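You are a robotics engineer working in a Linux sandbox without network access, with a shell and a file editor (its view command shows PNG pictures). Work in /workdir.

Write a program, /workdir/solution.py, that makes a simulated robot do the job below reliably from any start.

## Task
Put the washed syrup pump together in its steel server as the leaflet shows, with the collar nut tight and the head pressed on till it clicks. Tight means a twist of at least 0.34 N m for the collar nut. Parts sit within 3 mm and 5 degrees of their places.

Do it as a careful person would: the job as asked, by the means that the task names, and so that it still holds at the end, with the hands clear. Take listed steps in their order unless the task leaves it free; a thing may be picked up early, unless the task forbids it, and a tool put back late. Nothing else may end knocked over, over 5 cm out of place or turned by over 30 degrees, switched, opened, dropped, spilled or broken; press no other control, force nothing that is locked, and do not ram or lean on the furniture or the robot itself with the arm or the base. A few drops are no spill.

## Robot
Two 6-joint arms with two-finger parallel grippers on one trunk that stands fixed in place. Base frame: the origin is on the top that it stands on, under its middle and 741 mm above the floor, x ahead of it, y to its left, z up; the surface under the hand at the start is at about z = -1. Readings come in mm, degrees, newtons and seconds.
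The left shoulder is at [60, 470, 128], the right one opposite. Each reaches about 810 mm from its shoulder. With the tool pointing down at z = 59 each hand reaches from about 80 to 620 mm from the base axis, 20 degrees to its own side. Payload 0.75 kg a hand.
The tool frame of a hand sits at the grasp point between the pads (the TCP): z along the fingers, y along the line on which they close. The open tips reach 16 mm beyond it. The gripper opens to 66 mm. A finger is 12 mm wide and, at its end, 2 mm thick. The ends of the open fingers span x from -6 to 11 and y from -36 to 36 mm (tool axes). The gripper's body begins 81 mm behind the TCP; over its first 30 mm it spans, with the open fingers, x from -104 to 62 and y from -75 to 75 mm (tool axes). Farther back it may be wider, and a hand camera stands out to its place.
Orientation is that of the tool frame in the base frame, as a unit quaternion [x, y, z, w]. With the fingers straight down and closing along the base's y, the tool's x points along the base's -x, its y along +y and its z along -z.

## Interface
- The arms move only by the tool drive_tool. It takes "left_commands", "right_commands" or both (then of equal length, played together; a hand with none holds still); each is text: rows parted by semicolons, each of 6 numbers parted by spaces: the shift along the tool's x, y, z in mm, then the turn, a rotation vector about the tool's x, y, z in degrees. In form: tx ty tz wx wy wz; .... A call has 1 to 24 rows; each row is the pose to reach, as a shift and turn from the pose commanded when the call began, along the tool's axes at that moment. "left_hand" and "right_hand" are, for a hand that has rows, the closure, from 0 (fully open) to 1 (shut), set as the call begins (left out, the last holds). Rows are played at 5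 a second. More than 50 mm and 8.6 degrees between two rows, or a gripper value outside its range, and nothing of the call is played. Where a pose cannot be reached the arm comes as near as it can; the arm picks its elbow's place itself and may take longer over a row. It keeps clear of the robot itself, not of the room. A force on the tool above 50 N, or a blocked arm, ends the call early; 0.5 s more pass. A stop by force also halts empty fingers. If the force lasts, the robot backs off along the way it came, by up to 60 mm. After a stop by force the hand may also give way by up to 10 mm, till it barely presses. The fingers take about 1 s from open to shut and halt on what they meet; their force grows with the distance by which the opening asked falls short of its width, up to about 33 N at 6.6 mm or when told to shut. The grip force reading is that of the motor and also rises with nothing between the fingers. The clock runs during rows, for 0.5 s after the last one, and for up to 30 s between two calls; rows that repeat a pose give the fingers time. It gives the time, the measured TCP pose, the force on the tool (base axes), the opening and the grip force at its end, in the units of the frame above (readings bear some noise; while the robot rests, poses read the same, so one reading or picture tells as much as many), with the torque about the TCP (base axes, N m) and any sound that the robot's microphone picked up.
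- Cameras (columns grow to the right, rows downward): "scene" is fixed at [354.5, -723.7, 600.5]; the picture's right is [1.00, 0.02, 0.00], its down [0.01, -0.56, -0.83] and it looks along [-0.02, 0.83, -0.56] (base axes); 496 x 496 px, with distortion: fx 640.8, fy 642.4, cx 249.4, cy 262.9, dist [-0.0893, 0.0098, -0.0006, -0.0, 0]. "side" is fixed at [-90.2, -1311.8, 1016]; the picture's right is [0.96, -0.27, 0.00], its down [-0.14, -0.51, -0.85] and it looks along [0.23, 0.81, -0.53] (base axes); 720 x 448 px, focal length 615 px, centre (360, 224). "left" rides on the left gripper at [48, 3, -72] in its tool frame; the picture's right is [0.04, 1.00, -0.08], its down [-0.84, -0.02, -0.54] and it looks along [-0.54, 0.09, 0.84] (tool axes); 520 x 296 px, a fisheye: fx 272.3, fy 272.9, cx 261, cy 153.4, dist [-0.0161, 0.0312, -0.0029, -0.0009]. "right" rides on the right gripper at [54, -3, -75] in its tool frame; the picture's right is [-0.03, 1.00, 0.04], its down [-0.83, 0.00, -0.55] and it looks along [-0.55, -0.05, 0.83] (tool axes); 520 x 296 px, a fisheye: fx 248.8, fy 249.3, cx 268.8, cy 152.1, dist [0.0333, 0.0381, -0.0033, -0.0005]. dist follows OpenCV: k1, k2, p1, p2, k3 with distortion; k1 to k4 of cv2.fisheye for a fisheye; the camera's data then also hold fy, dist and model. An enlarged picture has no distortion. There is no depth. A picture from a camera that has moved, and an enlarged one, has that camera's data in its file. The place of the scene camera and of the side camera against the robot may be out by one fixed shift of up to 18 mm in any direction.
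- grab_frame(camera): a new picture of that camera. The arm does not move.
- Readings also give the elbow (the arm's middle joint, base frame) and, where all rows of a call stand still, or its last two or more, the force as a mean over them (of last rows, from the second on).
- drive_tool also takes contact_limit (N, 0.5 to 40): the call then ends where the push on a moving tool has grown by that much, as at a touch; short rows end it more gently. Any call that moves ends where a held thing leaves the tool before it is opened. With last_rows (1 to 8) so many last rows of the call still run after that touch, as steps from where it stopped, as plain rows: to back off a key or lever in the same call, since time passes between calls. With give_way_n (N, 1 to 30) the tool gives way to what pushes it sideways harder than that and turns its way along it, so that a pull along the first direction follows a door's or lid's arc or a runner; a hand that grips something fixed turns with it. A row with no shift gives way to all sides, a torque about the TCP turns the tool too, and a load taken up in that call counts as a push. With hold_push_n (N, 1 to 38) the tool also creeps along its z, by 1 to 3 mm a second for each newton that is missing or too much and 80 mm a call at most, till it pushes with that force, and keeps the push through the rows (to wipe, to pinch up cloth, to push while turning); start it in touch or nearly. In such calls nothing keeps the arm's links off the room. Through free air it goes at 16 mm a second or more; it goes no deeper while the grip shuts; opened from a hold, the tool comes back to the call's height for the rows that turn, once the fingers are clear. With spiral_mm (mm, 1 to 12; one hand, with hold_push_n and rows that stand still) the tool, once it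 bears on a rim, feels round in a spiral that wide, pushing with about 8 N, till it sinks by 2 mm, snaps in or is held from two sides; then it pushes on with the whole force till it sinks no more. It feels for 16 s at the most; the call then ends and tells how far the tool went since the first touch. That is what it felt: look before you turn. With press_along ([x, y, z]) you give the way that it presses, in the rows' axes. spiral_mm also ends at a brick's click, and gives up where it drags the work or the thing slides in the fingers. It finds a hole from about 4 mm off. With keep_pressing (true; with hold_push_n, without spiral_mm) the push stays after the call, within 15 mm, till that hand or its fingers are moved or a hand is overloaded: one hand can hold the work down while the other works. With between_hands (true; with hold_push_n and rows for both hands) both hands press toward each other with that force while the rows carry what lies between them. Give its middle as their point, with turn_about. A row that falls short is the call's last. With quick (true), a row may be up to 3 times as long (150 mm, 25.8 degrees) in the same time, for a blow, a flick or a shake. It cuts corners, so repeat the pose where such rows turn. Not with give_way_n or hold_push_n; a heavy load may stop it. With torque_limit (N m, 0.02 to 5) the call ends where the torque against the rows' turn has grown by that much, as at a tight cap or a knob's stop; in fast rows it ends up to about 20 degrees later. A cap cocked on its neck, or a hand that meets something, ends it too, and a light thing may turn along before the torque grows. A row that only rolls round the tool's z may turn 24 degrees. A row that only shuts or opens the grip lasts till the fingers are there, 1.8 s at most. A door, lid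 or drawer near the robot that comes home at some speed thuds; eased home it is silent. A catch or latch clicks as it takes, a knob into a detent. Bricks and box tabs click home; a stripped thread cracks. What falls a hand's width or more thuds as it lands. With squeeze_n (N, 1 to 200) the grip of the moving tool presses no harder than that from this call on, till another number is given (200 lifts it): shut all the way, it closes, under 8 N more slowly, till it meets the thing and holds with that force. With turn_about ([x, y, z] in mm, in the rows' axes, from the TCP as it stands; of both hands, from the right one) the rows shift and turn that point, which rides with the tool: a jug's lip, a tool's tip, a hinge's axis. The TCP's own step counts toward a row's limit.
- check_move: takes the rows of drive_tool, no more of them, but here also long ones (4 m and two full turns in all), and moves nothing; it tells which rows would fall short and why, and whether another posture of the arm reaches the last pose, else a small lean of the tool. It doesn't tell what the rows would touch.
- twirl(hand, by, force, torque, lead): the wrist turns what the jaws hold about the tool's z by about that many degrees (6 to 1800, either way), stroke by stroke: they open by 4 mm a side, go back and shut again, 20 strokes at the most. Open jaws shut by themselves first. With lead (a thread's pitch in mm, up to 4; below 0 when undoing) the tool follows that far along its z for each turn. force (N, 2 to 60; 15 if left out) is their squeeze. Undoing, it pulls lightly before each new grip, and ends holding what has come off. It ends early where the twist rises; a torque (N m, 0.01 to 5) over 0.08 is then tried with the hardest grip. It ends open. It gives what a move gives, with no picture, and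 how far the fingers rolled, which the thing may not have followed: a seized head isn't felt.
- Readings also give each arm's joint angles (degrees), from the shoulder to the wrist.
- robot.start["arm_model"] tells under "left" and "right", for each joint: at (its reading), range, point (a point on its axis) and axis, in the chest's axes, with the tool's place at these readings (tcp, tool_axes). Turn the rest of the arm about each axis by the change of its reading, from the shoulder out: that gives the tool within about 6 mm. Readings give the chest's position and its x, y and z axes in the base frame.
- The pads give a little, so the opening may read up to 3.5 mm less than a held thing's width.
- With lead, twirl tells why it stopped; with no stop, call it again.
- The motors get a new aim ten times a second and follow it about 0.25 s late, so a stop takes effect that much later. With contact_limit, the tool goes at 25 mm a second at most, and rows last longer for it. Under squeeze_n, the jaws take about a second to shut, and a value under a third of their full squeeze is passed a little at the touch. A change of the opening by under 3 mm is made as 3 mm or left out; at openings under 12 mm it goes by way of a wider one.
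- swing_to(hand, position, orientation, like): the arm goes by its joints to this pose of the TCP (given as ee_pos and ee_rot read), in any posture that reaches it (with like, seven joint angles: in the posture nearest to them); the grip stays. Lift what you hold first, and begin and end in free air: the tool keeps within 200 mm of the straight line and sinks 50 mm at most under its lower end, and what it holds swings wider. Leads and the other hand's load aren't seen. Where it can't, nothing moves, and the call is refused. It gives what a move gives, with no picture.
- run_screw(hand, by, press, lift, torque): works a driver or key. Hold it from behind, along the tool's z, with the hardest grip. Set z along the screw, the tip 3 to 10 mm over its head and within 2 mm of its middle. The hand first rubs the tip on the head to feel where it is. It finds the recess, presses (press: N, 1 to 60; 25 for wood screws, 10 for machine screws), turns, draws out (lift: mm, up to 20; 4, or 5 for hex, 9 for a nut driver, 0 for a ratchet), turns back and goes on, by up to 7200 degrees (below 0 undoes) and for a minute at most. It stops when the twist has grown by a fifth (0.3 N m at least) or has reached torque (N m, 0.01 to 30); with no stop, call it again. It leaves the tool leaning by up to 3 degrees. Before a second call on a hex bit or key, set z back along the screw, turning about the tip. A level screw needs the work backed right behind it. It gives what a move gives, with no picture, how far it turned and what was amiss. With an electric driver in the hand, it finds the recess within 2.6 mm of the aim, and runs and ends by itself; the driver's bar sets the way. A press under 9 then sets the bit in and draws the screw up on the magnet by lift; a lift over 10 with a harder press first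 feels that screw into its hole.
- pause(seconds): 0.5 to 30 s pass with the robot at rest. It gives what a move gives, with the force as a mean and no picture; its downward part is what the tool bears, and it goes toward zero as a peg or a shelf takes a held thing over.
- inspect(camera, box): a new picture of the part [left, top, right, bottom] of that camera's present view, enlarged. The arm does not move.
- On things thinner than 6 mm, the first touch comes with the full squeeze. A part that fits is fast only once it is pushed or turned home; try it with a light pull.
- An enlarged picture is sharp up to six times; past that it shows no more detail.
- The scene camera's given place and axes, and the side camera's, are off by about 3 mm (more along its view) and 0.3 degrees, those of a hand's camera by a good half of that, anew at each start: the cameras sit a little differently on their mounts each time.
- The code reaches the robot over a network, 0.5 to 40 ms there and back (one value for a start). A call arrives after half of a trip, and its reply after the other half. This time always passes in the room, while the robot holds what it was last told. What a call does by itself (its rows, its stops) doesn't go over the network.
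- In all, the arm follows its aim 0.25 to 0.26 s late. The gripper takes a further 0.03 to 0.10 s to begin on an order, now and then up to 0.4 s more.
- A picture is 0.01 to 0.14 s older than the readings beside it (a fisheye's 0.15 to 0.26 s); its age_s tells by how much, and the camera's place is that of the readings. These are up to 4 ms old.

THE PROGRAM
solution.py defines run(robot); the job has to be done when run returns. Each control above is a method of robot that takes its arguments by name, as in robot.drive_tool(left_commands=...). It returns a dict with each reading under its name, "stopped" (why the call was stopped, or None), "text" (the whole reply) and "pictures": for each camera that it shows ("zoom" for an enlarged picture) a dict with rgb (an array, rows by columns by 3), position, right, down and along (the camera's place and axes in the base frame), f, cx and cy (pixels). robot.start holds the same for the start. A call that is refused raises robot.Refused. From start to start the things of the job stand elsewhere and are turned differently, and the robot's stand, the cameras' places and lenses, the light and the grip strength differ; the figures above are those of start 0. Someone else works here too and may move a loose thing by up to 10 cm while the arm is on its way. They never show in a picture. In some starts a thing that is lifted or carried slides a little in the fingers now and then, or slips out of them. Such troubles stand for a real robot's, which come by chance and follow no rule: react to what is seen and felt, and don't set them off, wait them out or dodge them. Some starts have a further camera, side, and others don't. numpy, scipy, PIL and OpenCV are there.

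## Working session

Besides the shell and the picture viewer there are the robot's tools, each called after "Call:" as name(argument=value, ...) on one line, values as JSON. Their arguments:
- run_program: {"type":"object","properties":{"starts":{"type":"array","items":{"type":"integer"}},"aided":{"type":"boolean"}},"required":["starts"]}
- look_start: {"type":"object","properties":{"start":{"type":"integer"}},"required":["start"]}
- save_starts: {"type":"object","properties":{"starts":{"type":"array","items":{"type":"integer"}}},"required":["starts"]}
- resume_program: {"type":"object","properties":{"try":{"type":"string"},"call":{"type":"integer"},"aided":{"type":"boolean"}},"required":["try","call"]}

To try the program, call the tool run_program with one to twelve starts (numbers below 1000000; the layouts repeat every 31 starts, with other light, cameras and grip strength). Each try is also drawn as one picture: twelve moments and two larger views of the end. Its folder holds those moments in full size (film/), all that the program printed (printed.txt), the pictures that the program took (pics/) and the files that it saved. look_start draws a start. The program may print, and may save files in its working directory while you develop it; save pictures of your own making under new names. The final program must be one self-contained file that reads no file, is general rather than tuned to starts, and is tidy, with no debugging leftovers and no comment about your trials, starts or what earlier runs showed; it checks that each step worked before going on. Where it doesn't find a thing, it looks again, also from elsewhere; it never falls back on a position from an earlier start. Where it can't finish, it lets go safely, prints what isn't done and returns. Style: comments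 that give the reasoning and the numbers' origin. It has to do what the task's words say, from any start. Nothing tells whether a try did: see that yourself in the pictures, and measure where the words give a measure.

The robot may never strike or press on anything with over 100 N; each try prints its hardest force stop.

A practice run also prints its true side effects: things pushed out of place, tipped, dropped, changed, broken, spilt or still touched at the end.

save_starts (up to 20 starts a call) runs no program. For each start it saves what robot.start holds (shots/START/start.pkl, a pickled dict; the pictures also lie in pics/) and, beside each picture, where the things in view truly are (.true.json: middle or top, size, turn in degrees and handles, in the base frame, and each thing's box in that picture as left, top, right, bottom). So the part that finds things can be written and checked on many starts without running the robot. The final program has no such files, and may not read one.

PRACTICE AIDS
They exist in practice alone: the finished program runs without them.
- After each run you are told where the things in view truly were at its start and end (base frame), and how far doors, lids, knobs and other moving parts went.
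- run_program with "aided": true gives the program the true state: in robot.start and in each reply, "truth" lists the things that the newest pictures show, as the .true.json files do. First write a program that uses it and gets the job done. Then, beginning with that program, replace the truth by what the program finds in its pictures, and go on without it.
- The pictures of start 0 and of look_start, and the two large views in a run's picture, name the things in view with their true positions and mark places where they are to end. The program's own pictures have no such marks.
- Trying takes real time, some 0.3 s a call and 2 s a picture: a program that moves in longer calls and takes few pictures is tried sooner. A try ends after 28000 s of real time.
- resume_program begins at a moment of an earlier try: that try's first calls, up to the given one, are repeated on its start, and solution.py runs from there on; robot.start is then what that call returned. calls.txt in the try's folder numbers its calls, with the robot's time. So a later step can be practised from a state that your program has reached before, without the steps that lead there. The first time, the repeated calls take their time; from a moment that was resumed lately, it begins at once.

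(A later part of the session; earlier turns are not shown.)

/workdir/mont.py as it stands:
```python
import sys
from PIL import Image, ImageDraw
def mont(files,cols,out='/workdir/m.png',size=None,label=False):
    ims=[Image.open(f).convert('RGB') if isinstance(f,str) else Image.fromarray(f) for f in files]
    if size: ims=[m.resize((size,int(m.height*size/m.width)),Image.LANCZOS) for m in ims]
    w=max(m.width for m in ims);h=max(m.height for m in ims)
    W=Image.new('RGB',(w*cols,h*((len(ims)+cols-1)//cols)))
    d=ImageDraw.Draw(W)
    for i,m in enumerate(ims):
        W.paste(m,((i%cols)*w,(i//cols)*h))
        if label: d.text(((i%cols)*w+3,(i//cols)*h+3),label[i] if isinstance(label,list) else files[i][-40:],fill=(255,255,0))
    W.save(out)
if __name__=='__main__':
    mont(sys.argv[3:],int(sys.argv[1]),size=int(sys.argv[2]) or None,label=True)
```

View /workdir/m.png

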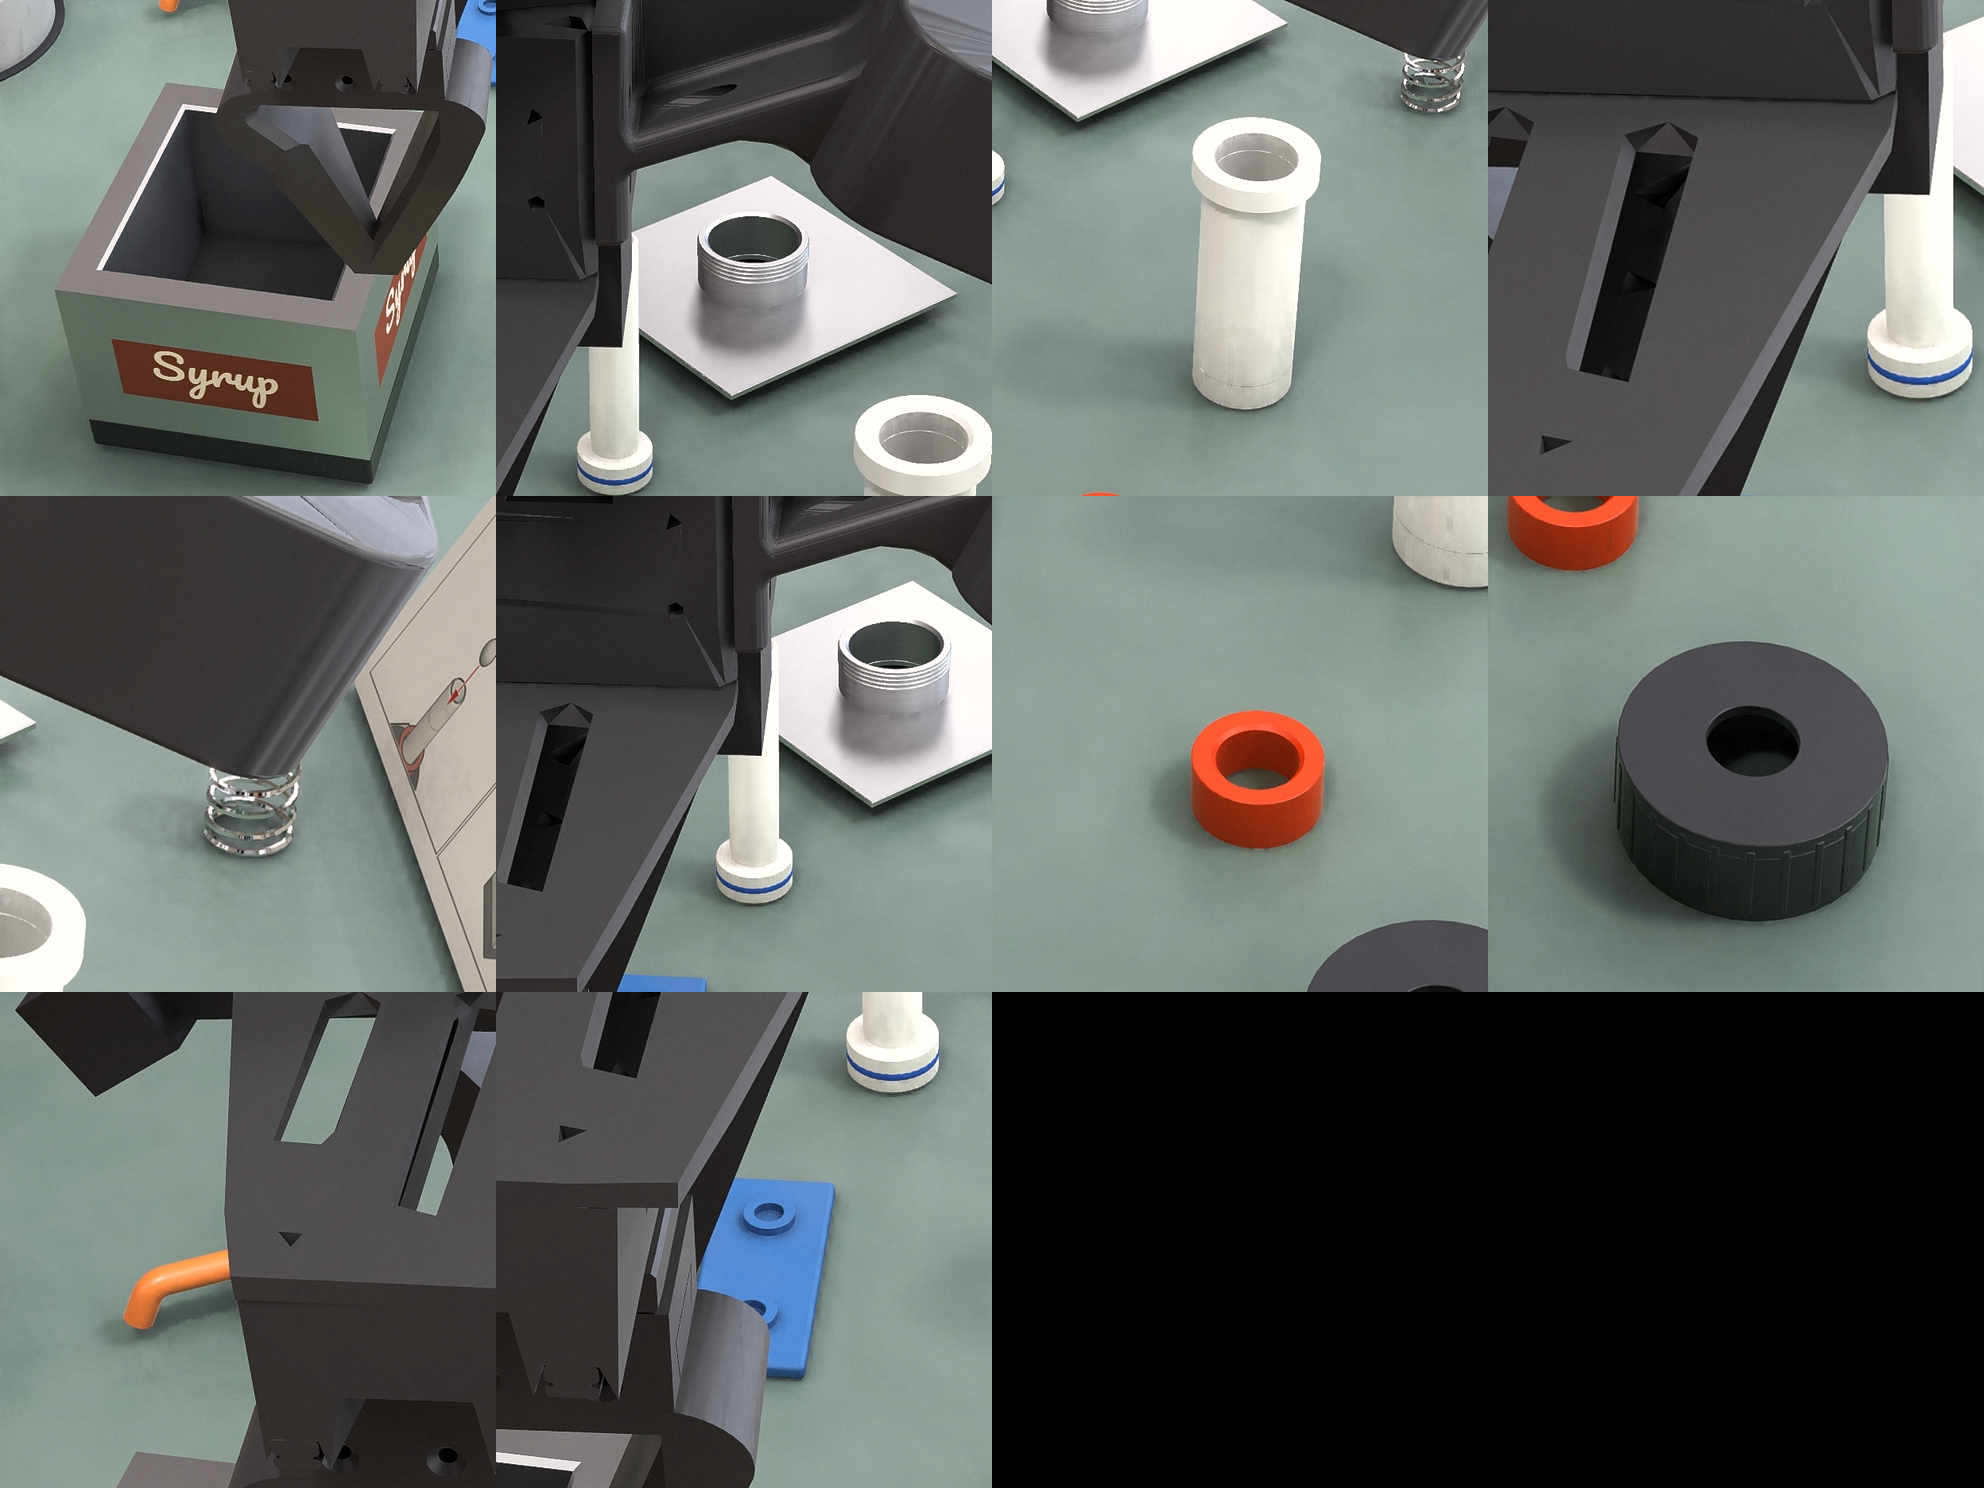

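```bash
cd /workdir; cat > lib0.py <<'E'
import numpy as np, cv2, pickle
from scipy.spatial.transform import Rotation as Ro
def rx(a): a=np.radians(a);c,s=np.cos(a),np.sin(a);return np.array([[1,0,0],[0,c,-s],[0,s,c]])
def ry(a): a=np.radians(a);c,s=np.cos(a),np.sin(a);return np.array([[c,0,s],[0,1,0],[-s,0,c]])
def rz(a): a=np.radians(a);c,s=np.cos(a),np.sin(a);return np.array([[c,-s,0],[s,c,0],[0,0,1]])
def mk(R,p): T=np.eye(4);T[:3,:3]=R;T[:3,3]=p;return T
def rv(R): return np.degrees(Ro.from_matrix(R).as_rotvec())
def ex(v): return Ro.from_rotvec(np.radians(v)).as_matrix()
def pose(r,h): return mk(Ro.from_quat(r[h+'_ee_rot']).as_matrix(),r[h+'_ee_pos'])
SH={'left':np.array([60,470,128.]),'right':np.array([60,-470,128.])}
def qof(r,h):
    q=np.array(r[h+'_joint angles'])[[0,1,3,4,5,6]].astype(float)
    if h=='left': q=q*[-1,1,1,-1,1,-1]
    return q
def fk(h,q):
    R=rz(q[0])@ry(q[1]); e=SH[h]+R@[60,0,300]
    R=R@ry(q[2]); w=e+R@[0,0,300]
    R=R@rz(q[3])@ry(q[4])@rz(q[5])
    return mk(R,w+R@[0,0,199.8])
def down(yaw,lean=0,az=0):
    return rz(az)@ry(-lean)@rz(yaw-az)@ry(180)
def camT(p): return mk(np.array([p['right'],p['down'],p['along']]).T,p['position'])
def projc(p,X):
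    X=np.asarray(X,float); x,y,z=X[...,0],X[...,1],X[...,2]
    if p.get('model')=='fisheye':
        r=np.hypot(x,y)+1e-9;t=np.arctan2(r,z);k=p['dist'];t2=t*t
        s=t*(1+t2*(k[0]+t2*(k[1]+t2*(k[2]+t2*k[3]))))/r; a,b=x*s,y*s
    else:
        a,b=x/z,y/z
        if 'dist' in p:
            k1,k2,p1,p2,k3=p['dist'];r2=a*a+b*b;g=1+r2*(k1+r2*(k2+r2*k3))
            a,b=a*g+2*p1*a*b+p2*(r2+2*a*a),b*g+p1*(r2+2*b*b)+2*p2*a*b
    return np.stack([p['f']*a+p['cx'],p.get('fy',p['f'])*b+p['cy']],-1)
def proj(p,P,T=None):
    T=camT(p) if T is None else T
    return projc(p,(np.asarray(P,float)-T[:3,3])@T[:3,:3])
class Dev:
    def __init__(s,robot):
        s.rb=robot;s.r=robot.start;s.log=[('start',robot.start)];s.C={h:pose(s.r,h) for h in SH}
    def call(s,name,tag=None,**kw):
        r=getattr(s.rb,name)(**kw)
        if 'left_ee_pos' in r: s.r=r
        s.log.append((tag or name,r,kw,{h:s.C[h].copy() for h in SH},{k:v for k,v in s.r.items() if k not in('pictures','text','truth','arm_model')}))
        return r
    def swing(s,h,T,**kw):
        s.C[h]=T.copy()
        return s.call('swing_to',hand=h,position=[float(x) for x in T[:3,3]],orientation=[float(x) for x in Ro.from_matrix(T[:3,:3]).as_quat()],**kw)
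    def go(s,h,T,step=30,hold=1,tag=None,**kw):
        D=np.linalg.inv(s.C[h])@T; w=rv(D[:3,:3]);t=D[:3,3]
        n=int(max(1,np.ceil(np.linalg.norm(t)/step),np.ceil(np.linalg.norm(w)/7)))
        if n+hold>24:
            s.go(h,s.C[h]@mk(ex(w/2),t/2),step,0,**kw); return s.go(h,T,step,hold,tag,**kw)
        rows=[np.r_[t,w]*min(1,i/n) for i in range(1,n+1+hold)]
        s.C[h]=T.copy()
        return s.call('drive_tool',tag,**{h+'_commands':';'.join(' '.join(f'{x:.3f}' for x in r) for r in rows)},**kw)
    def pic(s,c,tag=None): return s.call('grab_frame',tag,camera=c)['pictures'][c]
    def zoom(s,c,box,tag=None): return s.call('inspect',tag,camera=c,box=[int(b) for b in box])['pictures']['zoom']
    def save(s): pickle.dump(s.log,open('log.pkl','wb'))
E
cat > solution.py <<'E'
import sys; sys.path.insert(0,'/workdir')
from lib0 import *
def run(robot):
    d=Dev(robot)
    d.swing('left',mk(down(0),[200,600,300]))
    h='right'
    T0=mk(down(0),[350,-110,210])
    d.swing(h,T0)
    d.go(h,T0,tag='m')
    d.pic(h,'p')
    for ax in range(3):
        T=T0.copy()
        for s in [1]*8+[-1]*14+[1]*6:
            T[ax,3]+=s
            d.go(h,T,tag='m',hold=0)
    d.call('pause',seconds=2)
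    for ax in range(3):
        T=T0.copy()
        for s in [1]*5+[-1]*9+[1]*4:
            v=np.zeros(3);v[ax]=s*0.7
            T[:3,:3]=ex(v)@T[:3,:3]
            d.go(h,T,tag='m',hold=0)
    d.save()
E
```

```text
(no output)
```

Call:
run_program(starts=[0])

```text
start 0: the program ran to its end; ended at 106 s after 143 calls; force stops 0; side effects: none; picture: runs/005_start0/film.png
truly, at the start (base frame, mm): syrup server middle [210.0, -220.0, 48.0], turned 171.0 degrees; server lid middle [376.0, 213.0, 14.0], turned 129.0 degrees; pump cylinder middle [425.0, -15.0, 49.0], turned 98.0 degrees; valve ball middle [278.0, 126.0, 6.0], turned 143.0 degrees; pump spring middle [514.0, 163.0, 21.0], turned 98.0 degrees; pump plunger middle [325.0, 95.0, 50.0], turned 1.0 degrees; portion ring middle [374.0, -103.0, 6.0], turned -32.0 degrees; valve ball middle [211.0, -37.0, 6.0], turned 92.0 degrees; collar nut middle [409.0, -187.0, 10.0], turned -19.0 degrees; pump head middle [151.0, 29.0, 14.0], turned -66.0 degrees; ball rest middle [291.0, -3.0, 3.0], turned -94.0 degrees; leaflet middle [652.0, 49.0, 123.0], turned -87.0 degrees; scrap tray middle [334.0, -402.0, 9.0], turned -107.0 degrees; letter tile middle [293.0, 342.0, 6.0], turned -58.0 degrees; letter tile middle [206.0, 345.0, 6.0], turned -100.0 degrees; letter tile middle [385.0, 403.0, 6.0], turned 25.0 degrees
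truly, at the end (base frame, mm): syrup server middle [210.0, -220.0, 48.0], turned 171.0 degrees; server lid middle [376.0, 213.0, 14.0], turned 129.0 degrees; pump cylinder middle [425.0, -15.0, 49.0], turned 98.0 degrees; valve ball middle [278.0, 126.0, 6.0], turned 143.0 degrees; pump spring middle [514.0, 163.0, 21.0], turned 98.0 degrees; pump plunger middle [325.0, 95.0, 50.0], turned 1.0 degrees; portion ring middle [374.0, -103.0, 6.0], turned -32.0 degrees; valve ball middle [211.0, -37.0, 6.0], turned 92.0 degrees; collar nut middle [409.0, -187.0, 10.0], turned -19.0 degrees; pump head middle [151.0, 29.0, 14.0], turned -66.0 degrees; ball rest middle [291.0, -3.0, 3.0], turned -94.0 degrees; letter tile middle [204.0, 481.0, 6.0], turned -95.0 degrees; letter board middle [338.0, 704.0, 8.0], turned -87.0 degrees; leaflet middle [652.0, 49.0, 123.0], turned -87.0 degrees; scrap tray middle [334.0, -402.0, 9.0], turned -107.0 degrees; letter tile middle [222.0, 407.0, 6.0], turned -1.0 degrees
```

```bash
cd /workdir; python3 - <<'E'
from lib0 import *
np.set_printoptions(precision=1,suppress=True,linewidth=200)
L=pickle.load(open('runs/005_start0/log.pkl','rb'))
k=0
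for e in L[1:]:
    if e[0] in('m','swing_to','pause'):
        r=e[1];C=e[3]['right'];T=pose(r,'right')
        k+=1
        if k<4 or (k<90 and k%2==0) or (k>=90 and k%3==0):
            print(k,C[:3,3]-[350,-110,210],T[:3,3]-[350,-110,210],rv(C[:3,:3]@down(0).T),rv(T[:3,:3]@down(0).T),qof(r,'right'),np.array(r['right_force']))
print(fk('right',qof(r,'right'))-T)
E
```

```text
1 [-51.5 -80.9  78.7] [-51.8 -80.5  78.7] [-0.5  0.3 -0. ] [-0.3  0.5  0.1] [ 49.4   3.2  74.4   0.2 103.   49.4] [1.7 1.7 2.7]
2 [0. 0. 0.] [-1.5 -4.1 -5.6] [0. 0. 0.] [-0.9  0.9  0.2] [50.9 21.  65.7  0.2 94.6 50.7] [-3.1 -4.2 -2.2]
3 [0. 0. 0.] [-1.1 -3.2 -5.9] [0. 0. 0.] [-0.8  0.9  0.2] [50.9 21.1 65.5  0.2 94.6 50.7] [-3.4 -5.3 -1.4]
4 [1. 0. 0.] [-0.5 -2.8 -6.1] [0. 0. 0.] [-0.8  0.8  0.2] [50.9 21.3 65.3  0.2 94.6 50.7] [-3.6 -4.9 -2.6]
6 [3. 0. 0.] [ 0.9 -1.4 -6.6] [0. 0. 0.] [-0.7  0.8  0.1] [50.9 21.6 64.9  0.2 94.5 50.7] [-2.7 -3.5 -2. ]
8 [5. 0. 0.] [ 2.3 -0.3 -6.7] [0. 0. 0.] [-0.6  0.7 -0. ] [50.8 21.9 64.5  0.2 94.5 50.7] [-4.5 -5.5 -2.2]
10 [7. 0. 0.] [ 4.4 -0.1 -6.9] [0. 0. 0.] [-0.5  0.6 -0. ] [50.6 22.2 64.1  0.2 94.5 50.6] [-3.5 -4.9 -2.7]
12 [7. 0. 0.] [ 5.5 -0.5 -6.2] [0. 0. 0.] [-0.3  0.6 -0. ] [50.5 22.3 63.8  0.2 94.6 50.5] [-3.9 -4.8 -2. ]
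14 [5. 0. 0.] [ 5.5 -0.5 -6.2] [0. 0. 0.] [-0.3  0.6 -0. ] [50.5 22.3 63.8  0.2 94.6 50.5] [-3.2 -3.1 -0.6]
16 [3. 0. 0.] [ 4.6 -0.5 -7.7] [0. 0. 0.] [-0.7  0.7  0.1] [50.6 22.2 64.1  0.2 94.6 50.5] [2.3 1.9 2.2]
18 [1. 0. 0.] [  2.1  -0.7 -10.3] [0. 0. 0.] [-1.   1.   0.1] [50.8 22.2 64.7  0.2 94.6 50.6] [2.3 2.8 1.6]
20 [-1.  0.  0.] [  0.6   0.2 -11. ] [0. 0. 0.] [-1.1  1.1  0.2] [51.  22.2 64.8  0.2 94.5 50.8] [3.1 3.8 3. ]
22 [-3.  0.  0.] [ -0.7  -0.3 -14.4] [0. 0. 0.] [-1.4  1.3  0.2] [51.1 22.2 65.5  0.2 94.2 50.9] [3.7 3.2 2.2]
24 [-5.  0.  0.] [ -3.6   0.3 -17.6] [0. 0. 0.] [-1.7  1.5  0.1] [51.4 22.2 66.1  0.2 94.  51.2] [4.2 4.1 2.1]
26 [-5.  0.  0.] [ -4.3   1.  -17.4] [0. 0. 0.] [-1.7  1.5  0.1] [51.6 22.2 66.1  0.2 94.  51.4] [0.9 1.8 0. ]
28 [-3.  0.  0.] [ -4.3   1.  -17.4] [0. 0. 0.] [-1.7  1.5  0.1] [51.6 22.2 66.1  0.2 94.  51.4] [ 0.9  1.8 -0.7]
30 [-1.  0.  0.] [ -2.4   1.3 -15.6] [0. 0. 0.] [-1.4  1.3 -0. ] [51.4 22.2 65.7  0.2 94.  51.4] [-2.2 -2.4 -2.1]
32 [0. 1. 0.] [ -1.2   1.2 -14.1] [0. 0. 0.] [-1.1  1.1 -0. ] [51.3 22.2 65.4  0.2 94.1 51.2] [-2.2 -2.1 -2.3]
34 [0. 3. 0.] [ -0.5   2.  -11. ] [0. 0. 0.] [-1.  1. -0.] [51.3 22.2 64.8  0.2 94.3 51.2] [-1.3 -3.3 -2. ]
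36 [0. 5. 0.] [ 0.2  4.5 -5.6] [0. 0. 0.] [-0.5  0.6  0.2] [51.4 22.3 63.6  0.2 94.8 51.2] [-3.4 -5.6 -3. ]
38 [0. 7. 0.] [-0.4  5.3 -5.7] [0. 0. 0.] [-0.5  0.6  0.2] [51.5 22.4 63.4  0.2 94.8 51.3] [-3.7 -5.1 -2.3]
40 [0. 7. 0.] [-0.3  7.  -5.8] [0. 0. 0.] [-0.5  0.6  0.2] [51.6 22.7 63.1  0.2 95.  51.5] [-1.7 -2.2 -1.3]
42 [0. 5. 0.] [-0.5  5.8 -7.1] [0. 0. 0.] [-0.7  0.7  0.1] [51.6 22.7 63.4  0.2 94.9 51.5] [1.3 2.3 2.3]
44 [0. 3. 0.] [-0.7  4.5 -9.9] [0. 0. 0.] [-1.  1. -0.] [51.5 22.7 63.9  0.2 94.8 51.4] [1.3 3.2 1.7]
46 [0. 1. 0.] [  0.    2.8 -11.8] [0. 0. 0.] [-1.1  1.3 -0. ] [51.3 22.7 64.3  0.2 94.7 51.2] [3.2 4.2 1.6]
48 [ 0. -1.  0.] [  0.1   1.2 -15.1] [0. 0. 0.] [-1.5  1.4 -0. ] [51.1 22.7 64.9  0.2 94.5 51.1] [2.7 4.6 1.6]
50 [ 0. -3.  0.] [  0.1   0.  -18. ] [0. 0. 0.] [-1.7  1.6 -0. ] [51.  22.7 65.5  0.2 94.2 51. ] [4.5 4.9 1.8]
52 [ 0. -5.  0.] [  0.6  -2.1 -19.1] [0. 0. 0.] [-1.8  1.7 -0. ] [50.9 22.5 65.9  0.2 94.1 50.8] [4.8 6.5 2.4]
54 [ 0. -5.  0.] [  0.8  -3.1 -19.2] [0. 0. 0.] [-1.8  1.7 -0. ] [50.8 22.4 66.2  0.2 94.  50.7] [4.4 5.3 1.2]
56 [ 0. -3.  0.] [  0.8  -3.1 -19.2] [0. 0. 0.] [-1.8  1.7 -0. ] [50.8 22.4 66.2  0.2 94.  50.7] [2.1 3.3 0.3]
58 [ 0. -1.  0.] [  0.1  -2.1 -18.7] [0. 0. 0.] [-1.8  1.7  0.1] [50.9 22.4 66.1  0.2 94.  50.7] [-1.6 -0.7 -2.7]
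60 [0. 0. 1.] [  0.8   0.  -15.1] [0. 0. 0.] [-1.3  1.3  0.2] [51.  22.4 65.4  0.2 94.1 50.8] [-0.1 -1.4 -2.5]
62 [0. 0. 3.] [  0.4  -0.3 -13.3] [0. 0. 0.] [-1.4  1.4  0.2] [51.  22.4 65.   0.2 94.6 50.8] [-1.9 -2.4 -2.4]
64 [0. 0. 5.] [ 0.7 -0.1 -9.8] [0. 0. 0.] [-1.3  1.1  0.2] [51.  22.4 64.4  0.2 95.1 50.8] [-2.4 -2.  -2.5]
66 [0. 0. 7.] [ 0.8  0.2 -6.9] [0. 0. 0.] [-1.1  1.1  0.2] [51.  22.4 63.8  0.2 95.4 50.8] [-0.1 -1.3 -1.7]
68 [0. 0. 7.] [ 0.9  0.3 -5.7] [0. 0. 0.] [-1.1  1.1  0.2] [51.  22.4 63.6  0.2 95.7 50.8] [ 0.4  0.  -0.4]
70 [0. 0. 5.] [ 0.7  0.4 -6.8] [0. 0. 0.] [-1.1  1.1  0.2] [51.  22.4 63.8  0.2 95.5 50.8] [3.2 3.5 2.3]
72 [0. 0. 3.] [ 0.8  0.2 -9.1] [0. 0. 0.] [-1.3  1.1  0.2] [51.  22.4 64.2  0.2 95.1 50.8] [3.5 3.4 1.2]
74 [0. 0. 1.] [  1.1   0.3 -10.8] [0. 0. 0.] [-1.3  1.1  0.2] [51.  22.4 64.6  0.2 94.7 50.8] [2.9 3.9 2.4]
76 [ 0.  0. -1.] [  1.2   0.5 -12.4] [0. 0. 0.] [-1.1  1.1  0.2] [51.  22.4 64.9  0.2 94.3 50.8] [2.  3.2 2.1]
78 [ 0.  0. -3.] [  1.1   0.7 -14. ] [0. 0. 0.] [-1.1  1.1  0.2] [51.  22.4 65.1  0.2 94.  50.8] [2.2 3.8 2.5]
80 [ 0.  0. -5.] [  0.7   0.6 -16.2] [0. 0. 0.] [-1.3  1.1  0.2] [51.  22.4 65.6  0.2 93.7 50.8] [2.9 3.8 2.7]
82 [ 0.  0. -5.] [  1.    0.5 -18.5] [0. 0. 0.] [-1.3  1.1  0.2] [51.  22.4 66.   0.2 93.3 50.8] [2.5 3.7 0.5]
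84 [ 0.  0. -3.] [  1.    0.4 -18.5] [0. 0. 0.] [-1.3  1.1  0.2] [51.  22.4 66.   0.2 93.3 50.8] [ 0.6  0.5 -1.2]
86 [ 0.  0. -1.] [  0.4  -0.1 -16.6] [0. 0. 0.] [-1.4  1.3  0.1] [51.  22.4 65.7  0.2 93.8 50.8] [-1.9 -2.3 -2.1]
88 [0. 0. 0.] [  0.7   0.2 -14.3] [0. 0. 0.] [-1.1  1.3  0.2] [51.  22.4 65.2  0.2 94.1 50.8] [-2.2 -1.7 -2.4]
90 [0. 0. 0.] [  0.2   2.  -17.2] [ 1.4 -0.  -0. ] [-0.8  1.5  0.1] [51.  22.4 65.7  0.7 93.4 50.8] [2.6 4.6 1.1]
93 [0. 0. 0.] [  0.5   2.2 -18.6] [ 3.5 -0.  -0. ] [ 1.1  1.7 -0.1] [50.4 21.5 67.5  2.1 91.3 50.5] [4.2 5.2 1.9]
96 [0. 0. 0.] [  0.7  -0.1 -15.3] [ 1.4 -0.  -0. ] [0.2 1.4 0. ] [50.5 21.5 66.8  1.2 92.5 50.6] [-1.4 -1.4 -2. ]
99 [0. 0. 0.] [-0.1 -1.7 -5.7] [-0.7 -0.  -0. ] [-1.1  0.8  0.2] [51.  21.8 64.5  0.  95.1 50.8] [-3.3 -4.4 -3.3]
102 [0. 0. 0.] [-0.6 -0.7 -6.3] [-2.8 -0.  -0. ] [-3.3  0.7  0.1] [51.8 23.2 62.5 -1.5 97.4 51.5] [-4.  -5.6 -3. ]
105 [0. 0. 0.] [ -0.5   2.  -15.6] [-0.7 -0.  -0. ] [-2.3  1.3 -0. ] [51.5 23.2 64.2 -0.4 95.2 51.5] [3.7 4.  0.6]
108 [0. 0. 0.] [ -0.1   0.3 -13.9] [0.  1.4 0. ] [-1.6  2.5 -0.2] [50.8 23.2 63.9  1.  95.8 51. ] [-2.6 -2.9 -3.2]
111 [0. 0. 0.] [-0.8  0.1 -5.9] [0.  3.5 0. ] [-0.8  3.9 -0.1] [50.2 23.3 62.2  2.5 97.6 50.4] [-4.1 -4.3 -2.6]
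114 [0. 0. 0.] [  2.    0.2 -11.2] [0.  1.4 0. ] [-1.1  2.9 -0.1] [50.3 23.3 63.2  1.5 96.1 50.5] [2.7 4.1 2.4]
117 [0. 0. 0.] [  1.6   2.3 -18.5] [ 0.  -0.7  0. ] [-2.1  1.3  0.3] [51.3 23.3 64.6 -0.2 94.5 50.9] [3.5 6.1 2. ]
120 [0. 0. 0.] [  2.5   1.4 -19.3] [ 0.  -2.8  0. ] [-1.9 -1.  -0. ] [51.9 22.2 66.5 -2.  92.3 51.7] [4.3 4.9 2.4]
123 [0. 0. 0.] [  0.    1.  -17.9] [ 0.  -0.7  0. ] [-1.7  0.3 -0.1] [51.5 22.2 66.2 -0.8 93.2 51.6] [-1.  -1.5 -1.9]
126 [0. 0. 0.] [ -0.3   0.  -13.1] [0.  0.  1.4] [-1.3  1.1  1.1] [51.1 22.2 65.3  0.2 94.3 50. ] [ 0.3 -0.6  0.1]
129 [0. 0. 0.] [-0.1  0.  -9.1] [-0.   0.   3.5] [-1.1  1.   3.3] [51.1 22.2 64.5  0.1 94.9 47.8] [0.5 1.8 1.4]
132 [0. 0. 0.] [-0.1  0.  -9.1] [0.  0.  1.4] [-1.3  1.   1.4] [51.1 22.2 64.5  0.1 94.9 49.6] [ 1.  -0.1  1.2]
135 [0. 0. 0.] [-0.1  0.  -9.1] [ 0.   0.  -0.7] [-1.1  1.1 -0.3] [51.1 22.2 64.5  0.1 94.9 51.4] [2.4 1.9 1.9]
138 [0. 0. 0.] [ 0.   0.  -9.1] [ 0.   0.  -2.8] [-1.1  1.  -2.6] [51.1 22.2 64.5  0.1 94.9 53.7] [1.9 3.  2. ]
141 [0. 0. 0.] [ 0.  -0.1 -9.1] [ 0.   0.  -0.7] [-1.3  1.  -1.1] [51.1 22.2 64.5  0.  94.9 52.1] [ 0.2 -0.1  0.5]
[[-0.   0.   0.   0.6]
 [ 0.  -0.   0.   0.2]
 [-0.   0.  -0.  -0.3]
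 [ 0.   0.   0.   0. ]]
```

```bash
cd /workdir; cat >> lib0.py <<'E'
LIM=np.array([[-175,175],[-104,70],[2,178],[-175,175],[-105,126],[-175,175]])
def ik(h,T,near=None):
    w=T[:3,3]-199.8*T[:3,2]-SH[h]
    q0=np.degrees(np.arctan2(w[1],w[0]));r=np.hypot(w[0],w[1]);d=np.linalg.norm(w);a=np.hypot(60,300)
    c=(d*d-a*a-9e4)/(600*a)
    if abs(c)>1: return None
    el=np.arccos(c);off=np.degrees(np.arctan2(60,300))
    q1=np.degrees(np.arctan2(r,w[2])-np.arctan2(300*np.sin(el),a+300*c))-off;q2=np.degrees(el)+off
    M=(rz(q0)@ry(q1+q2)).T@T[:3,:3]
    q4=np.degrees(np.arccos(np.clip(M[2,2],-1,1)));q3=np.degrees(np.arctan2(M[1,2],M[0,2]));q5=np.degrees(np.arctan2(M[2,1],-M[2,0]))
    return np.array([q0,q1,q2,q3,q4,q5])
E
python3 - <<'E'
from lib0 import *
np.set_printoptions(precision=2,suppress=True,linewidth=200)
L=pickle.load(open('runs/005_start0/log.pkl','rb'))
D=[];prev=None;res=[]
for e in L[3:]:
    if e[0] in('m',):
        r=e[1];C=e[3]['right'];T=pose(r,'right')
        qc=ik('right',C);q=ik('right',T)
        res.append(np.r_[q-qof(r,'right'),fk('right',qof(r,'right'))[:3,3]-T[:3,3]])
        if prev is not None: D.append(np.r_[qc-q,q-prev])
        prev=q
D=np.array(D);print(np.mean(res,0),np.std(res,0))
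for j in range(6):
    up=D[D[:,6+j]>0.12,j];dn=D[D[:,6+j]<-0.12,j]
    print(j,len(up),len(dn),np.percentile(up,[10,50,90]),np.percentile(dn,[10,50,90]))
E
cat > solution.py <<'E'
import sys; sys.path.insert(0,'/workdir')
from lib0 import *
def run(robot):
    d=Dev(robot)
    rng=np.random.default_rng(1)
    d.swing('left',mk(down(0),[200,600,300]))
    d.swing('right',mk(down(0),[200,-600,330]))
    tr={t['name']:np.array(t['centre']) for t in robot.start['truth']}
    for h,sg in (('right',-1),('left',1)):
        names=[n for n in tr if n in('syrup server','server lid','pump cylinder','collar nut','pump plunger') and np.linalg.norm((tr[n]-SH[h])[:2])<640]
        n=0;first=True
        while n<22:
            tg=tr[names[n%len(names)]]+np.r_[rng.uniform(-40,40,2),0]
            az=np.degrees(np.arctan2(*(tg-SH[h])[1::-1]))
            R=down(az+rng.uniform(-100,100),rng.uniform(-15,25),az+rng.uniform(-30,30))
            look=R@np.array([-0.35,0,0.94])
            z=rng.uniform(165,230)
            cam=tg-look*(z+75-tg[2])/(-look[2])
            T=mk(R,cam-R@[50,0,-73])
            q=ik(h,T)
            if q is None or (q<LIM[:,0]+4).any() or (q>LIM[:,1]-4).any() or q[2]<25 or T[0,3]>420 or T[0,3]<170 or T[2,3]<160: 
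                if rng.random()<0.01: n+=1
                continue
            if first: d.swing(h,mk(down(0),[280,sg*300,260]));first=False
            d.go(h,T,hold=3,tag='m');d.pic(h,'p'+h)
            if n%3==0:
                for dq in ([3,0,0,0,0,0],[0,-3,0,0,0,0],[0,0,-3,0,0,0],[0,0,0,4,4,4])[n//3%4:][:1]:
                    for s in (1,-1):
                        d.go(h,fk(h,q+s*np.array(dq)),hold=1);d.go(h,T,hold=3,tag='m');d.pic(h,'p'+h)
            n+=1
        d.swing(h,mk(down(0),[280,sg*300,280]))
        d.swing(h,mk(down(0),[200,sg*600,330]))
    d.save()
E
```

```text
[ 0.01 -0.11  0.11 -0.04 -0.03  0.05  0.22  0.33 -0.3 ] [0.03 0.05 0.08 0.04 0.07 0.05 0.23 0.2  0.26]
0 19 17 [0.08 0.15 0.2 ] [-0.2  -0.11 -0.07]
1 11 8 [-0.81 -0.28 -0.18] [-2.6  -2.51 -2.15]
2 40 36 [-0.32 -0.02  0.43] [-1.05 -0.79 -0.39]
3 17 19 [-0.11  0.13  0.26] [-0.35 -0.18 -0.08]
4 35 37 [-0.19  0.22  0.48] [-0.61 -0.21  0.05]
5 22 20 [-0.    0.22  0.41] [-0.31 -0.17  0.  ]
```

Call:
run_program(starts=[0,10,3], aided=true)

```text
start 0: the program ran to its end; ended at 256 s after 198 calls; force stops 0; side effects: none; picture: runs/006_start0/film.png
truly, at the start (base frame, mm): syrup server middle [210.0, -220.0, 48.0], turned 171.0 degrees; server lid middle [376.0, 213.0, 14.0], turned 129.0 degrees; pump cylinder middle [425.0, -15.0, 49.0], turned 98.0 degrees; valve ball middle [278.0, 126.0, 6.0], turned 143.0 degrees; pump spring middle [514.0, 163.0, 21.0], turned 98.0 degrees; pump plunger middle [325.0, 95.0, 50.0], turned 1.0 degrees; portion ring middle [374.0, -103.0, 6.0], turned -32.0 degrees; valve ball middle [211.0, -37.0, 6.0], turned 92.0 degrees; collar nut middle [409.0, -187.0, 10.0], turned -19.0 degrees; pump head middle [151.0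, 29.0, 14.0], turned -66.0 degrees; ball rest middle [291.0, -3.0, 3.0], turned -94.0 degrees; leaflet middle [652.0, 49.0, 123.0], turned -87.0 degrees; scrap tray middle [334.0, -402.0, 9.0], turned -107.0 degrees; letter tile middle [293.0, 342.0, 6.0], turned -58.0 degrees; letter tile middle [206.0, 345.0, 6.0], turned -100.0 degrees; letter tile middle [385.0, 403.0, 6.0], turned 25.0 degrees
truly, at the end (base frame, mm): syrup server middle [210.0, -220.0, 48.0], turned 171.0 degrees; server lid middle [376.0, 213.0, 14.0], turned 129.0 degrees; pump cylinder middle [425.0, -15.0, 49.0], turned 98.0 degrees; valve ball middle [278.0, 126.0, 6.0], turned 143.0 degrees; pump spring middle [514.0, 163.0, 21.0], turned 98.0 degrees; pump plunger middle [325.0, 95.0, 50.0], turned 1.0 degrees; portion ring middle [374.0, -103.0, 6.0], turned -32.0 degrees; valve ball middle [211.0, -37.0, 6.0], turned 92.0 degrees; collar nut middle [409.0, -187.0, 10.0], turned -19.0 degrees; pump head middle [151.0, 29.0, 14.0], turned -66.0 degrees; letter tile middle [204.0, 481.0, 6.0], turned -95.0 degrees; letter board middle [338.0, 704.0, 8.0], turned -87.0 degrees; letter tile middle [222.0, 407.0, 6.0], turned -1.0 degrees; letter tile middle [342.0, 465.0, 6.0], turned -128.0 degrees; scrap tray middle [334.0, -402.0, 9.0], turned -107.0 degrees; letter tile middle [416.0, 483.0, 6.0], turned -83.0 degrees

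start 10: the program ran to its end; ended at 257 s after 193 calls; force stops 0; side effects: none; picture: runs/006_start10/film.png
truly, at the start (base frame, mm): syrup server middle [389.0, -122.0, 48.0], turned 111.0 degrees; server lid middle [299.0, 75.0, 14.0], turned 7.0 degrees; pump cylinder middle [463.0, -6.0, 49.0], turned -97.0 degrees; valve ball middle [504.0, -53.0, 6.0], turned -90.0 degrees; pump spring middle [518.0, 106.0, 21.0], turned -102.0 degrees; pump plunger middle [235.0, -181.0, 50.0], turned 107.0 degrees; portion ring middle [454.0, -345.0, 6.0], turned -2.0 degrees; valve ball middle [494.0, 71.0, 6.0], turned -45.0 degrees; collar nut middle [423.0, -241.0, 11.0], turned -9.0 degrees; pump head middle [249.0, -286.0, 14.0], turned -12.0 degrees; ball rest middle [268.0, -87.0, 3.0], turned -83.0 degrees; letter tile middle [348.0, 227.0, 6.0], turned -52.0 degrees; letter tile middle [278.0, 259.0, 6.0], turned -108.0 degrees; scrap tray middle [298.0, -407.0, 10.0], turned -143.0 degrees; letter tile middle [180.0, 320.0, 6.0], turned 13.0 degrees; letter tile middle [285.0, 348.0, 6.0], turned -39.0 degrees
truly, at the end (base frame, mm): syrup server middle [389.0, -122.0, 48.0], turned 111.0 degrees; server lid middle [299.0, 75.0, 14.0], turned 7.0 degrees; pump cylinder middle [463.0, -6.0, 49.0], turned -97.0 degrees; valve ball middle [504.0, -53.0, 6.0], turned -90.0 degrees; pump spring middle [518.0, 106.0, 21.0], turned -102.0 degrees; pump plunger middle [235.0, -181.0, 50.0], turned 107.0 degrees; portion ring middle [454.0, -345.0, 6.0], turned -2.0 degrees; valve ball middle [494.0, 71.0, 6.0], turned -45.0 degrees; collar nut middle [423.0, -241.0, 11.0], turned -9.0 degrees; pump head middle [249.0, -286.0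, 14.0], turned -12.0 degrees; letter board middle [292.0, 645.0, 8.0], turned -73.0 degrees; letter tile middle [181.0, 406.0, 6.0], turned -77.0 degrees; scrap tray middle [298.0, -407.0, 10.0], turned -143.0 degrees; leaflet middle [539.0, -573.0, 125.0], turned -80.0 degrees; letter tile middle [285.0, 348.0, 6.0], turned -39.0 degrees; letter tile middle [428.0, 447.0, 6.0], turned -112.0 degrees

start 3: the program ran to its end; ended at 252 s after 197 calls; force stops 0; side effects: none; picture: runs/006_start3/film.png
truly, at the start (base frame, mm): syrup server middle [407.0, -51.0, 44.0], turned -80.0 degrees; server lid middle [373.0, 96.0, 10.0], turned -76.0 degrees; pump cylinder middle [353.0, -237.0, 45.0], turned -154.0 degrees; valve ball middle [539.0, -107.0, 1.0], turned 84.0 degrees; pump spring middle [445.0, 238.0, 16.0], turned 17.0 degrees; pump plunger middle [235.0, -153.0, 46.0], turned 123.0 degrees; portion ring middle [422.0, -210.0, 1.0], turned -88.0 degrees; valve ball middle [290.0, -244.0, 1.0], turned 97.0 degrees; collar nut middle [175.0, -18.0, 6.0], turned 17.0 degrees; pump head middle [115.0, -205.0, 9.0], turned -51.0 degrees; ball rest middle [290.0, -85.0, -2.0], turned 110.0 degrees; letter tile middle [322.0, 276.0, 2.0], turned -111.0 degrees; letter tile middle [210.0, 273.0, 2.0], turned -109.0 degrees; letter tile middle [424.0, 310.0, 2.0], turned 53.0 degrees; letter tile middle [373.0, 364.0, 2.0], turned -109.0 degrees; scrap tray middle [302.0, -449.0, 6.0], turned -112.0 degrees
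truly, at the end (base frame, mm): syrup server middle [407.0, -51.0, 44.0], turned -80.0 degrees; server lid middle [373.0, 96.0, 10.0], turned -76.0 degrees; pump cylinder middle [353.0, -237.0, 45.0], turned -154.0 degrees; valve ball middle [539.0, -107.0, 1.0], turned 84.0 degrees; pump spring middle [445.0, 238.0, 16.0], turned 17.0 degrees; pump plunger middle [235.0, -153.0, 46.0], turned 123.0 degrees; portion ring middle [422.0, -210.0, 1.0], turned -88.0 degrees; valve ball middle [290.0, -244.0, 1.0], turned 97.0 degrees; collar nut middle [175.0, -18.0, 6.0], turned 17.0 degrees; pump head middle [115.0, -205.0, 9.0], turned -51.0 degrees; scrap tray middle [302.0, -449.0, 6.0], turned -112.0 degrees; letter board middle [383.0, 673.0, 3.0], turned -103.0 degrees; letter tile middle [295.0, 424.0, 2.0], turned -77.0 degrees; letter tile middle [209.0, 368.0, 2.0], turned -20.0 degrees; letter tile middle [410.0, 421.0, 2.0], turned -66.0 degrees; letter tile middle [373.0, 364.0, 2.0], turned -109.0 degrees
```

```bash
cd /workdir; cat > geo0.py <<'E'
from lib0 import *
import json
from PIL import Image
from scipy.ndimage import map_coordinates, gaussian_filter
from scipy.optimize import least_squares
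def load(run,n):
    p=json.load(open(f'runs/{run}/pics/{n}.json'));p={k:(np.array(v) if isinstance(v,list) else v) for k,v in p.items()}
    p['rgb']=np.array(Image.open(f'runs/{run}/pics/{n}.png').convert('RGB'));return p
G=dict(sv_w=60.5,sv_h=98,sv_i=47.5,sv_i2=46,sv_ch=1.5,sv_b=14,
 ld_w=57.5,ld_z=10,ld_t=2.5,nk_r=21.5,nk_i=18,nk_h=30,
 cy_R=21.5,cy_r=17.5,cy_h=100,cy_f=8,cy_b=14,
 pl_R=13.5,pl_r=9,pl_h=102,pl_p=14,pl_b=7,
 rg_R=14.5,rg_r=9.5,rg_h=14,nt_R=27,nt_r=9.6,nt_h=23,
 hd_R=22.5,hd_t=19,hd_h=29.5,hd_1=26,hd_2=16,hd_n=14,bl=6.5,sp_R=12,sp_h=43)
def circ(r,z,c,mode,n=48):
    a=np.arange(n)*2*np.pi/n;N=np.c_[np.cos(a),np.sin(a),0*a];P=N*r+[0,0,z];T=np.c_[-N[:,1],N[:,0],0*a]
    v=np.einsum('ij,ij->i',N,c-P)/np.linalg.norm(c-P,axis=1)
    m={'all':v>-9,'near':v>0.03,'far':v<-0.03}[mode]
    return P,T,m
def sil(r,z0,z1,c,n=10):
    d=np.hypot(*c[:2]);ok=d>r*1.2;b=np.arctan2(c[1],c[0]);w=np.arccos(min(1,r/d));z=np.linspace(z0,z1,n+2)[1:-1]
    P=np.vstack([np.c_[0*z+r*np.cos(b+s*w),0*z+r*np.sin(b+s*w),z] for s in(1,-1)])
    return P,np.tile([0,0,1.],(len(P),1)),np.full(len(P),ok)
def sq(w,z,c,mode,n=12):
    P=[];T=[];m=[]
    for k in range(4):
        R=rz(90*k);t=np.linspace(-w,w,n+2)[1:-1];p=np.c_[0*t+w,t,0*t+z]@R.T
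        v=R[:,0]@c-w
        P.append(p);T.append(np.tile(R[:,1],(n,1)));m.append(np.full(n,{'all':True,'near':v>8,'far':v<-8}[mode]))
    return np.vstack(P),np.vstack(T),np.concatenate(m)
def vert(w,z0,z1,c,n=8):
    P=[];m=[]
    for sx in(1,-1):
        for sy in(1,-1):
            z=np.linspace(z0,z1,n+2)[1:-1];P.append(np.c_[0*z+sx*w,0*z+sy*w,z]);m.append(np.full(n,sx*c[0]>w+8 or sy*c[1]>w+8))
    P=np.vstack(P);return P,np.tile([0,0,1.],(len(P),1)),np.concatenate(m)
def curves(name,g,c):
    if name=='syrup server': return [sq(g['sv_w'],g['sv_h'],c,'all'),sq(g['sv_i'],g['sv_h'],c,'all'),sq(g['sv_i2'],g['sv_h']-g['sv_ch'],c,'far'),sq(g['sv_w'],0,c,'near'),sq(g['sv_w'],g['sv_b'],c,'near'),vert(g['sv_w'],0,g['sv_h'],c)]
    if name=='server lid': return [sq(g['ld_w'],g['ld_z'],c,'all'),sq(g['ld_w'],g['ld_z']-g['ld_t'],c,'near'),circ(g['nk_r'],g['nk_h'],c,'far'),circ(g['nk_i'],g['nk_h'],c,'all'),circ(g['nk_r'],g['ld_z'],c,'near'),sil(g['nk_r'],g['ld_z'],g['nk_h'],c,4)]
    if name=='pump cylinder': return [circ(g['cy_R'],g['cy_h'],c,'all'),circ(g['cy_b'],g['cy_h'],c,'all'),circ(g['cy_R'],g['cy_h']-g['cy_f'],c,'near'),circ(g['cy_r'],0,c,'near'),sil(g['cy_r'],0,g['cy_h']-25,c),sil(g['cy_R'],g['cy_h']-g['cy_f'],g['cy_h'],c,3)]
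    if name=='pump plunger': return [circ(g['pl_r'],g['pl_h'],c,'far'),circ(g['pl_b'],g['pl_h'],c,'all'),circ(g['pl_R'],g['pl_p'],c,'near'),circ(g['pl_R'],0,c,'near'),sil(g['pl_r'],g['pl_p']+12,g['pl_h'],c),sil(g['pl_R'],0,g['pl_p'],c,4)]
    if name=='portion ring': return [circ(g['rg_R'],g['rg_h'],c,'all'),circ(g['rg_r'],g['rg_h'],c,'all'),circ(g['rg_R'],0,c,'near'),sil(g['rg_R'],0,g['rg_h'],c,4)]
    if name=='collar nut': return [circ(g['nt_R'],g['nt_h'],c,'all'),circ(g['nt_r'],g['nt_h'],c,'all'),circ(g['nt_R'],0,c,'near'),sil(g['nt_R'],0,g['nt_h'],c,4)]
    if name=='pump head': return [circ(g['hd_t'],g['hd_h'],c,'all'),circ(g['hd_R'],g['hd_1'],c,'near'),circ(g['hd_R'],g['hd_2'],c,'near'),circ(g['hd_n'],0,c,'near'),sil(g['hd_R'],g['hd_2'],g['hd_1'],c,3)]
    if name=='pump spring': return [sil(g['sp_R'],0,g['sp_h'],c),circ(g['sp_R'],0,c,'near'),circ(g['sp_R'],g['sp_h'],c,'far')]
    if name=='valve ball':
        r=g['bl'];o=np.array([0,0,r]);v=c-o;d=np.linalg.norm(v);v/=d;a=np.cross(v,[0.1,0.9,0]);a/=np.linalg.norm(a);b=np.cross(v,a)
        t=np.arange(32)*np.pi/16;N=np.outer(np.cos(t),a)+np.outer(np.sin(t),b)
        return [(o+v*r*r/d+N*r*np.sqrt(1-r*r/d/d),np.cross(v,N),t>-1)]
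def pts(name,g,O,C,s=1):
    c=(C[:3,3]-O[:3,3])@O[:3,:3]/s
    cv=curves(name,g,c);P,T,m=[np.concatenate([x[i] for x in cv]) for i in range(3)]
    return s*P@O[:3,:3].T+O[:3,3],T@O[:3,:3].T,m
def search(img,u,n,R,step=0.5):
    t=np.arange(-R,R+1e-6,step);X=u[:,None]+t[None,:,None]*n[:,None]
    f=lambda d:np.stack([map_coordinates(img[...,k],[X[...,1]+d*n[:,None,1],X[...,0]+d*n[:,None,0]],order=1,mode='nearest') for k in range(3)],-1)
    g=np.linalg.norm(f(0.7)-f(-0.7),axis=-1)
    pk=(g[:,1:-1]>g[:,:-2])&(g[:,1:-1]>=g[:,2:])
    sc=np.where(pk,np.sqrt(g[:,1:-1])*np.exp(-0.5*(t[1:-1]/(R*0.6))**2),0);i=sc.argmax(1)+1;r=np.arange(len(u))
    a,b,c=g[r,i-1],g[r,i],g[r,i+1]
    return t[i]+step*0.5*(a-c)/(a-2*b+c-1e-9),b*(sc.max(1)>0)
def overlay(p,items,C,k=2):
    im=cv2.resize(p['rgb'],None,fx=k,fy=k,interpolation=cv2.INTER_CUBIC)
    for P,T,m in items:
        for u in proj(p,P[m],C):
            if np.abs(u).max()<5000: cv2.circle(im,tuple(np.round(((u+0.5)*k-0.5)*8).astype(int)),8,(255,0,255),-1,cv2.LINE_AA,3)
    return im
E
cat > t1.py <<'E'
from geo0 import *
from mont import mont
np.set_printoptions(precision=2,suppress=True,linewidth=200)
tr=json.load(open('shots/0/pics/000_scene.true.json'))['things'][:10]
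def O(t): 
    c=np.array(t['centre'],float)
    if t['name']=='pump head': c=c+rz(t['yaw'])@[0,24,0]
    return mk(rz(t['yaw']),[c[0],c[1],-1])
ps=[load('002_start0',f'00{i}_zoom') for i in range(1,6)]+[load('004_start0',f'00{i}_zoom') for i in (5,9)]
D=np.array([0,0,0.])
ims=[overlay(p,[pts(t['name'],G,O(t),camT(p)) for t in tr],camT(p),1) for p in ps]
L=pickle.load(open('runs/006_start0/log.pkl','rb'))
P=[e[1]['pictures'][e[0][1:]] for e in L if e[0] in('pleft','pright')]
for i in (0,9,20,45,55): ims.append(overlay(P[i],[pts(t['name'],G,O(t),camT(P[i])) for t in tr],camT(P[i]),1))
mont(ims,4)
E
python3 t1.py
```

```text
(no output)
```

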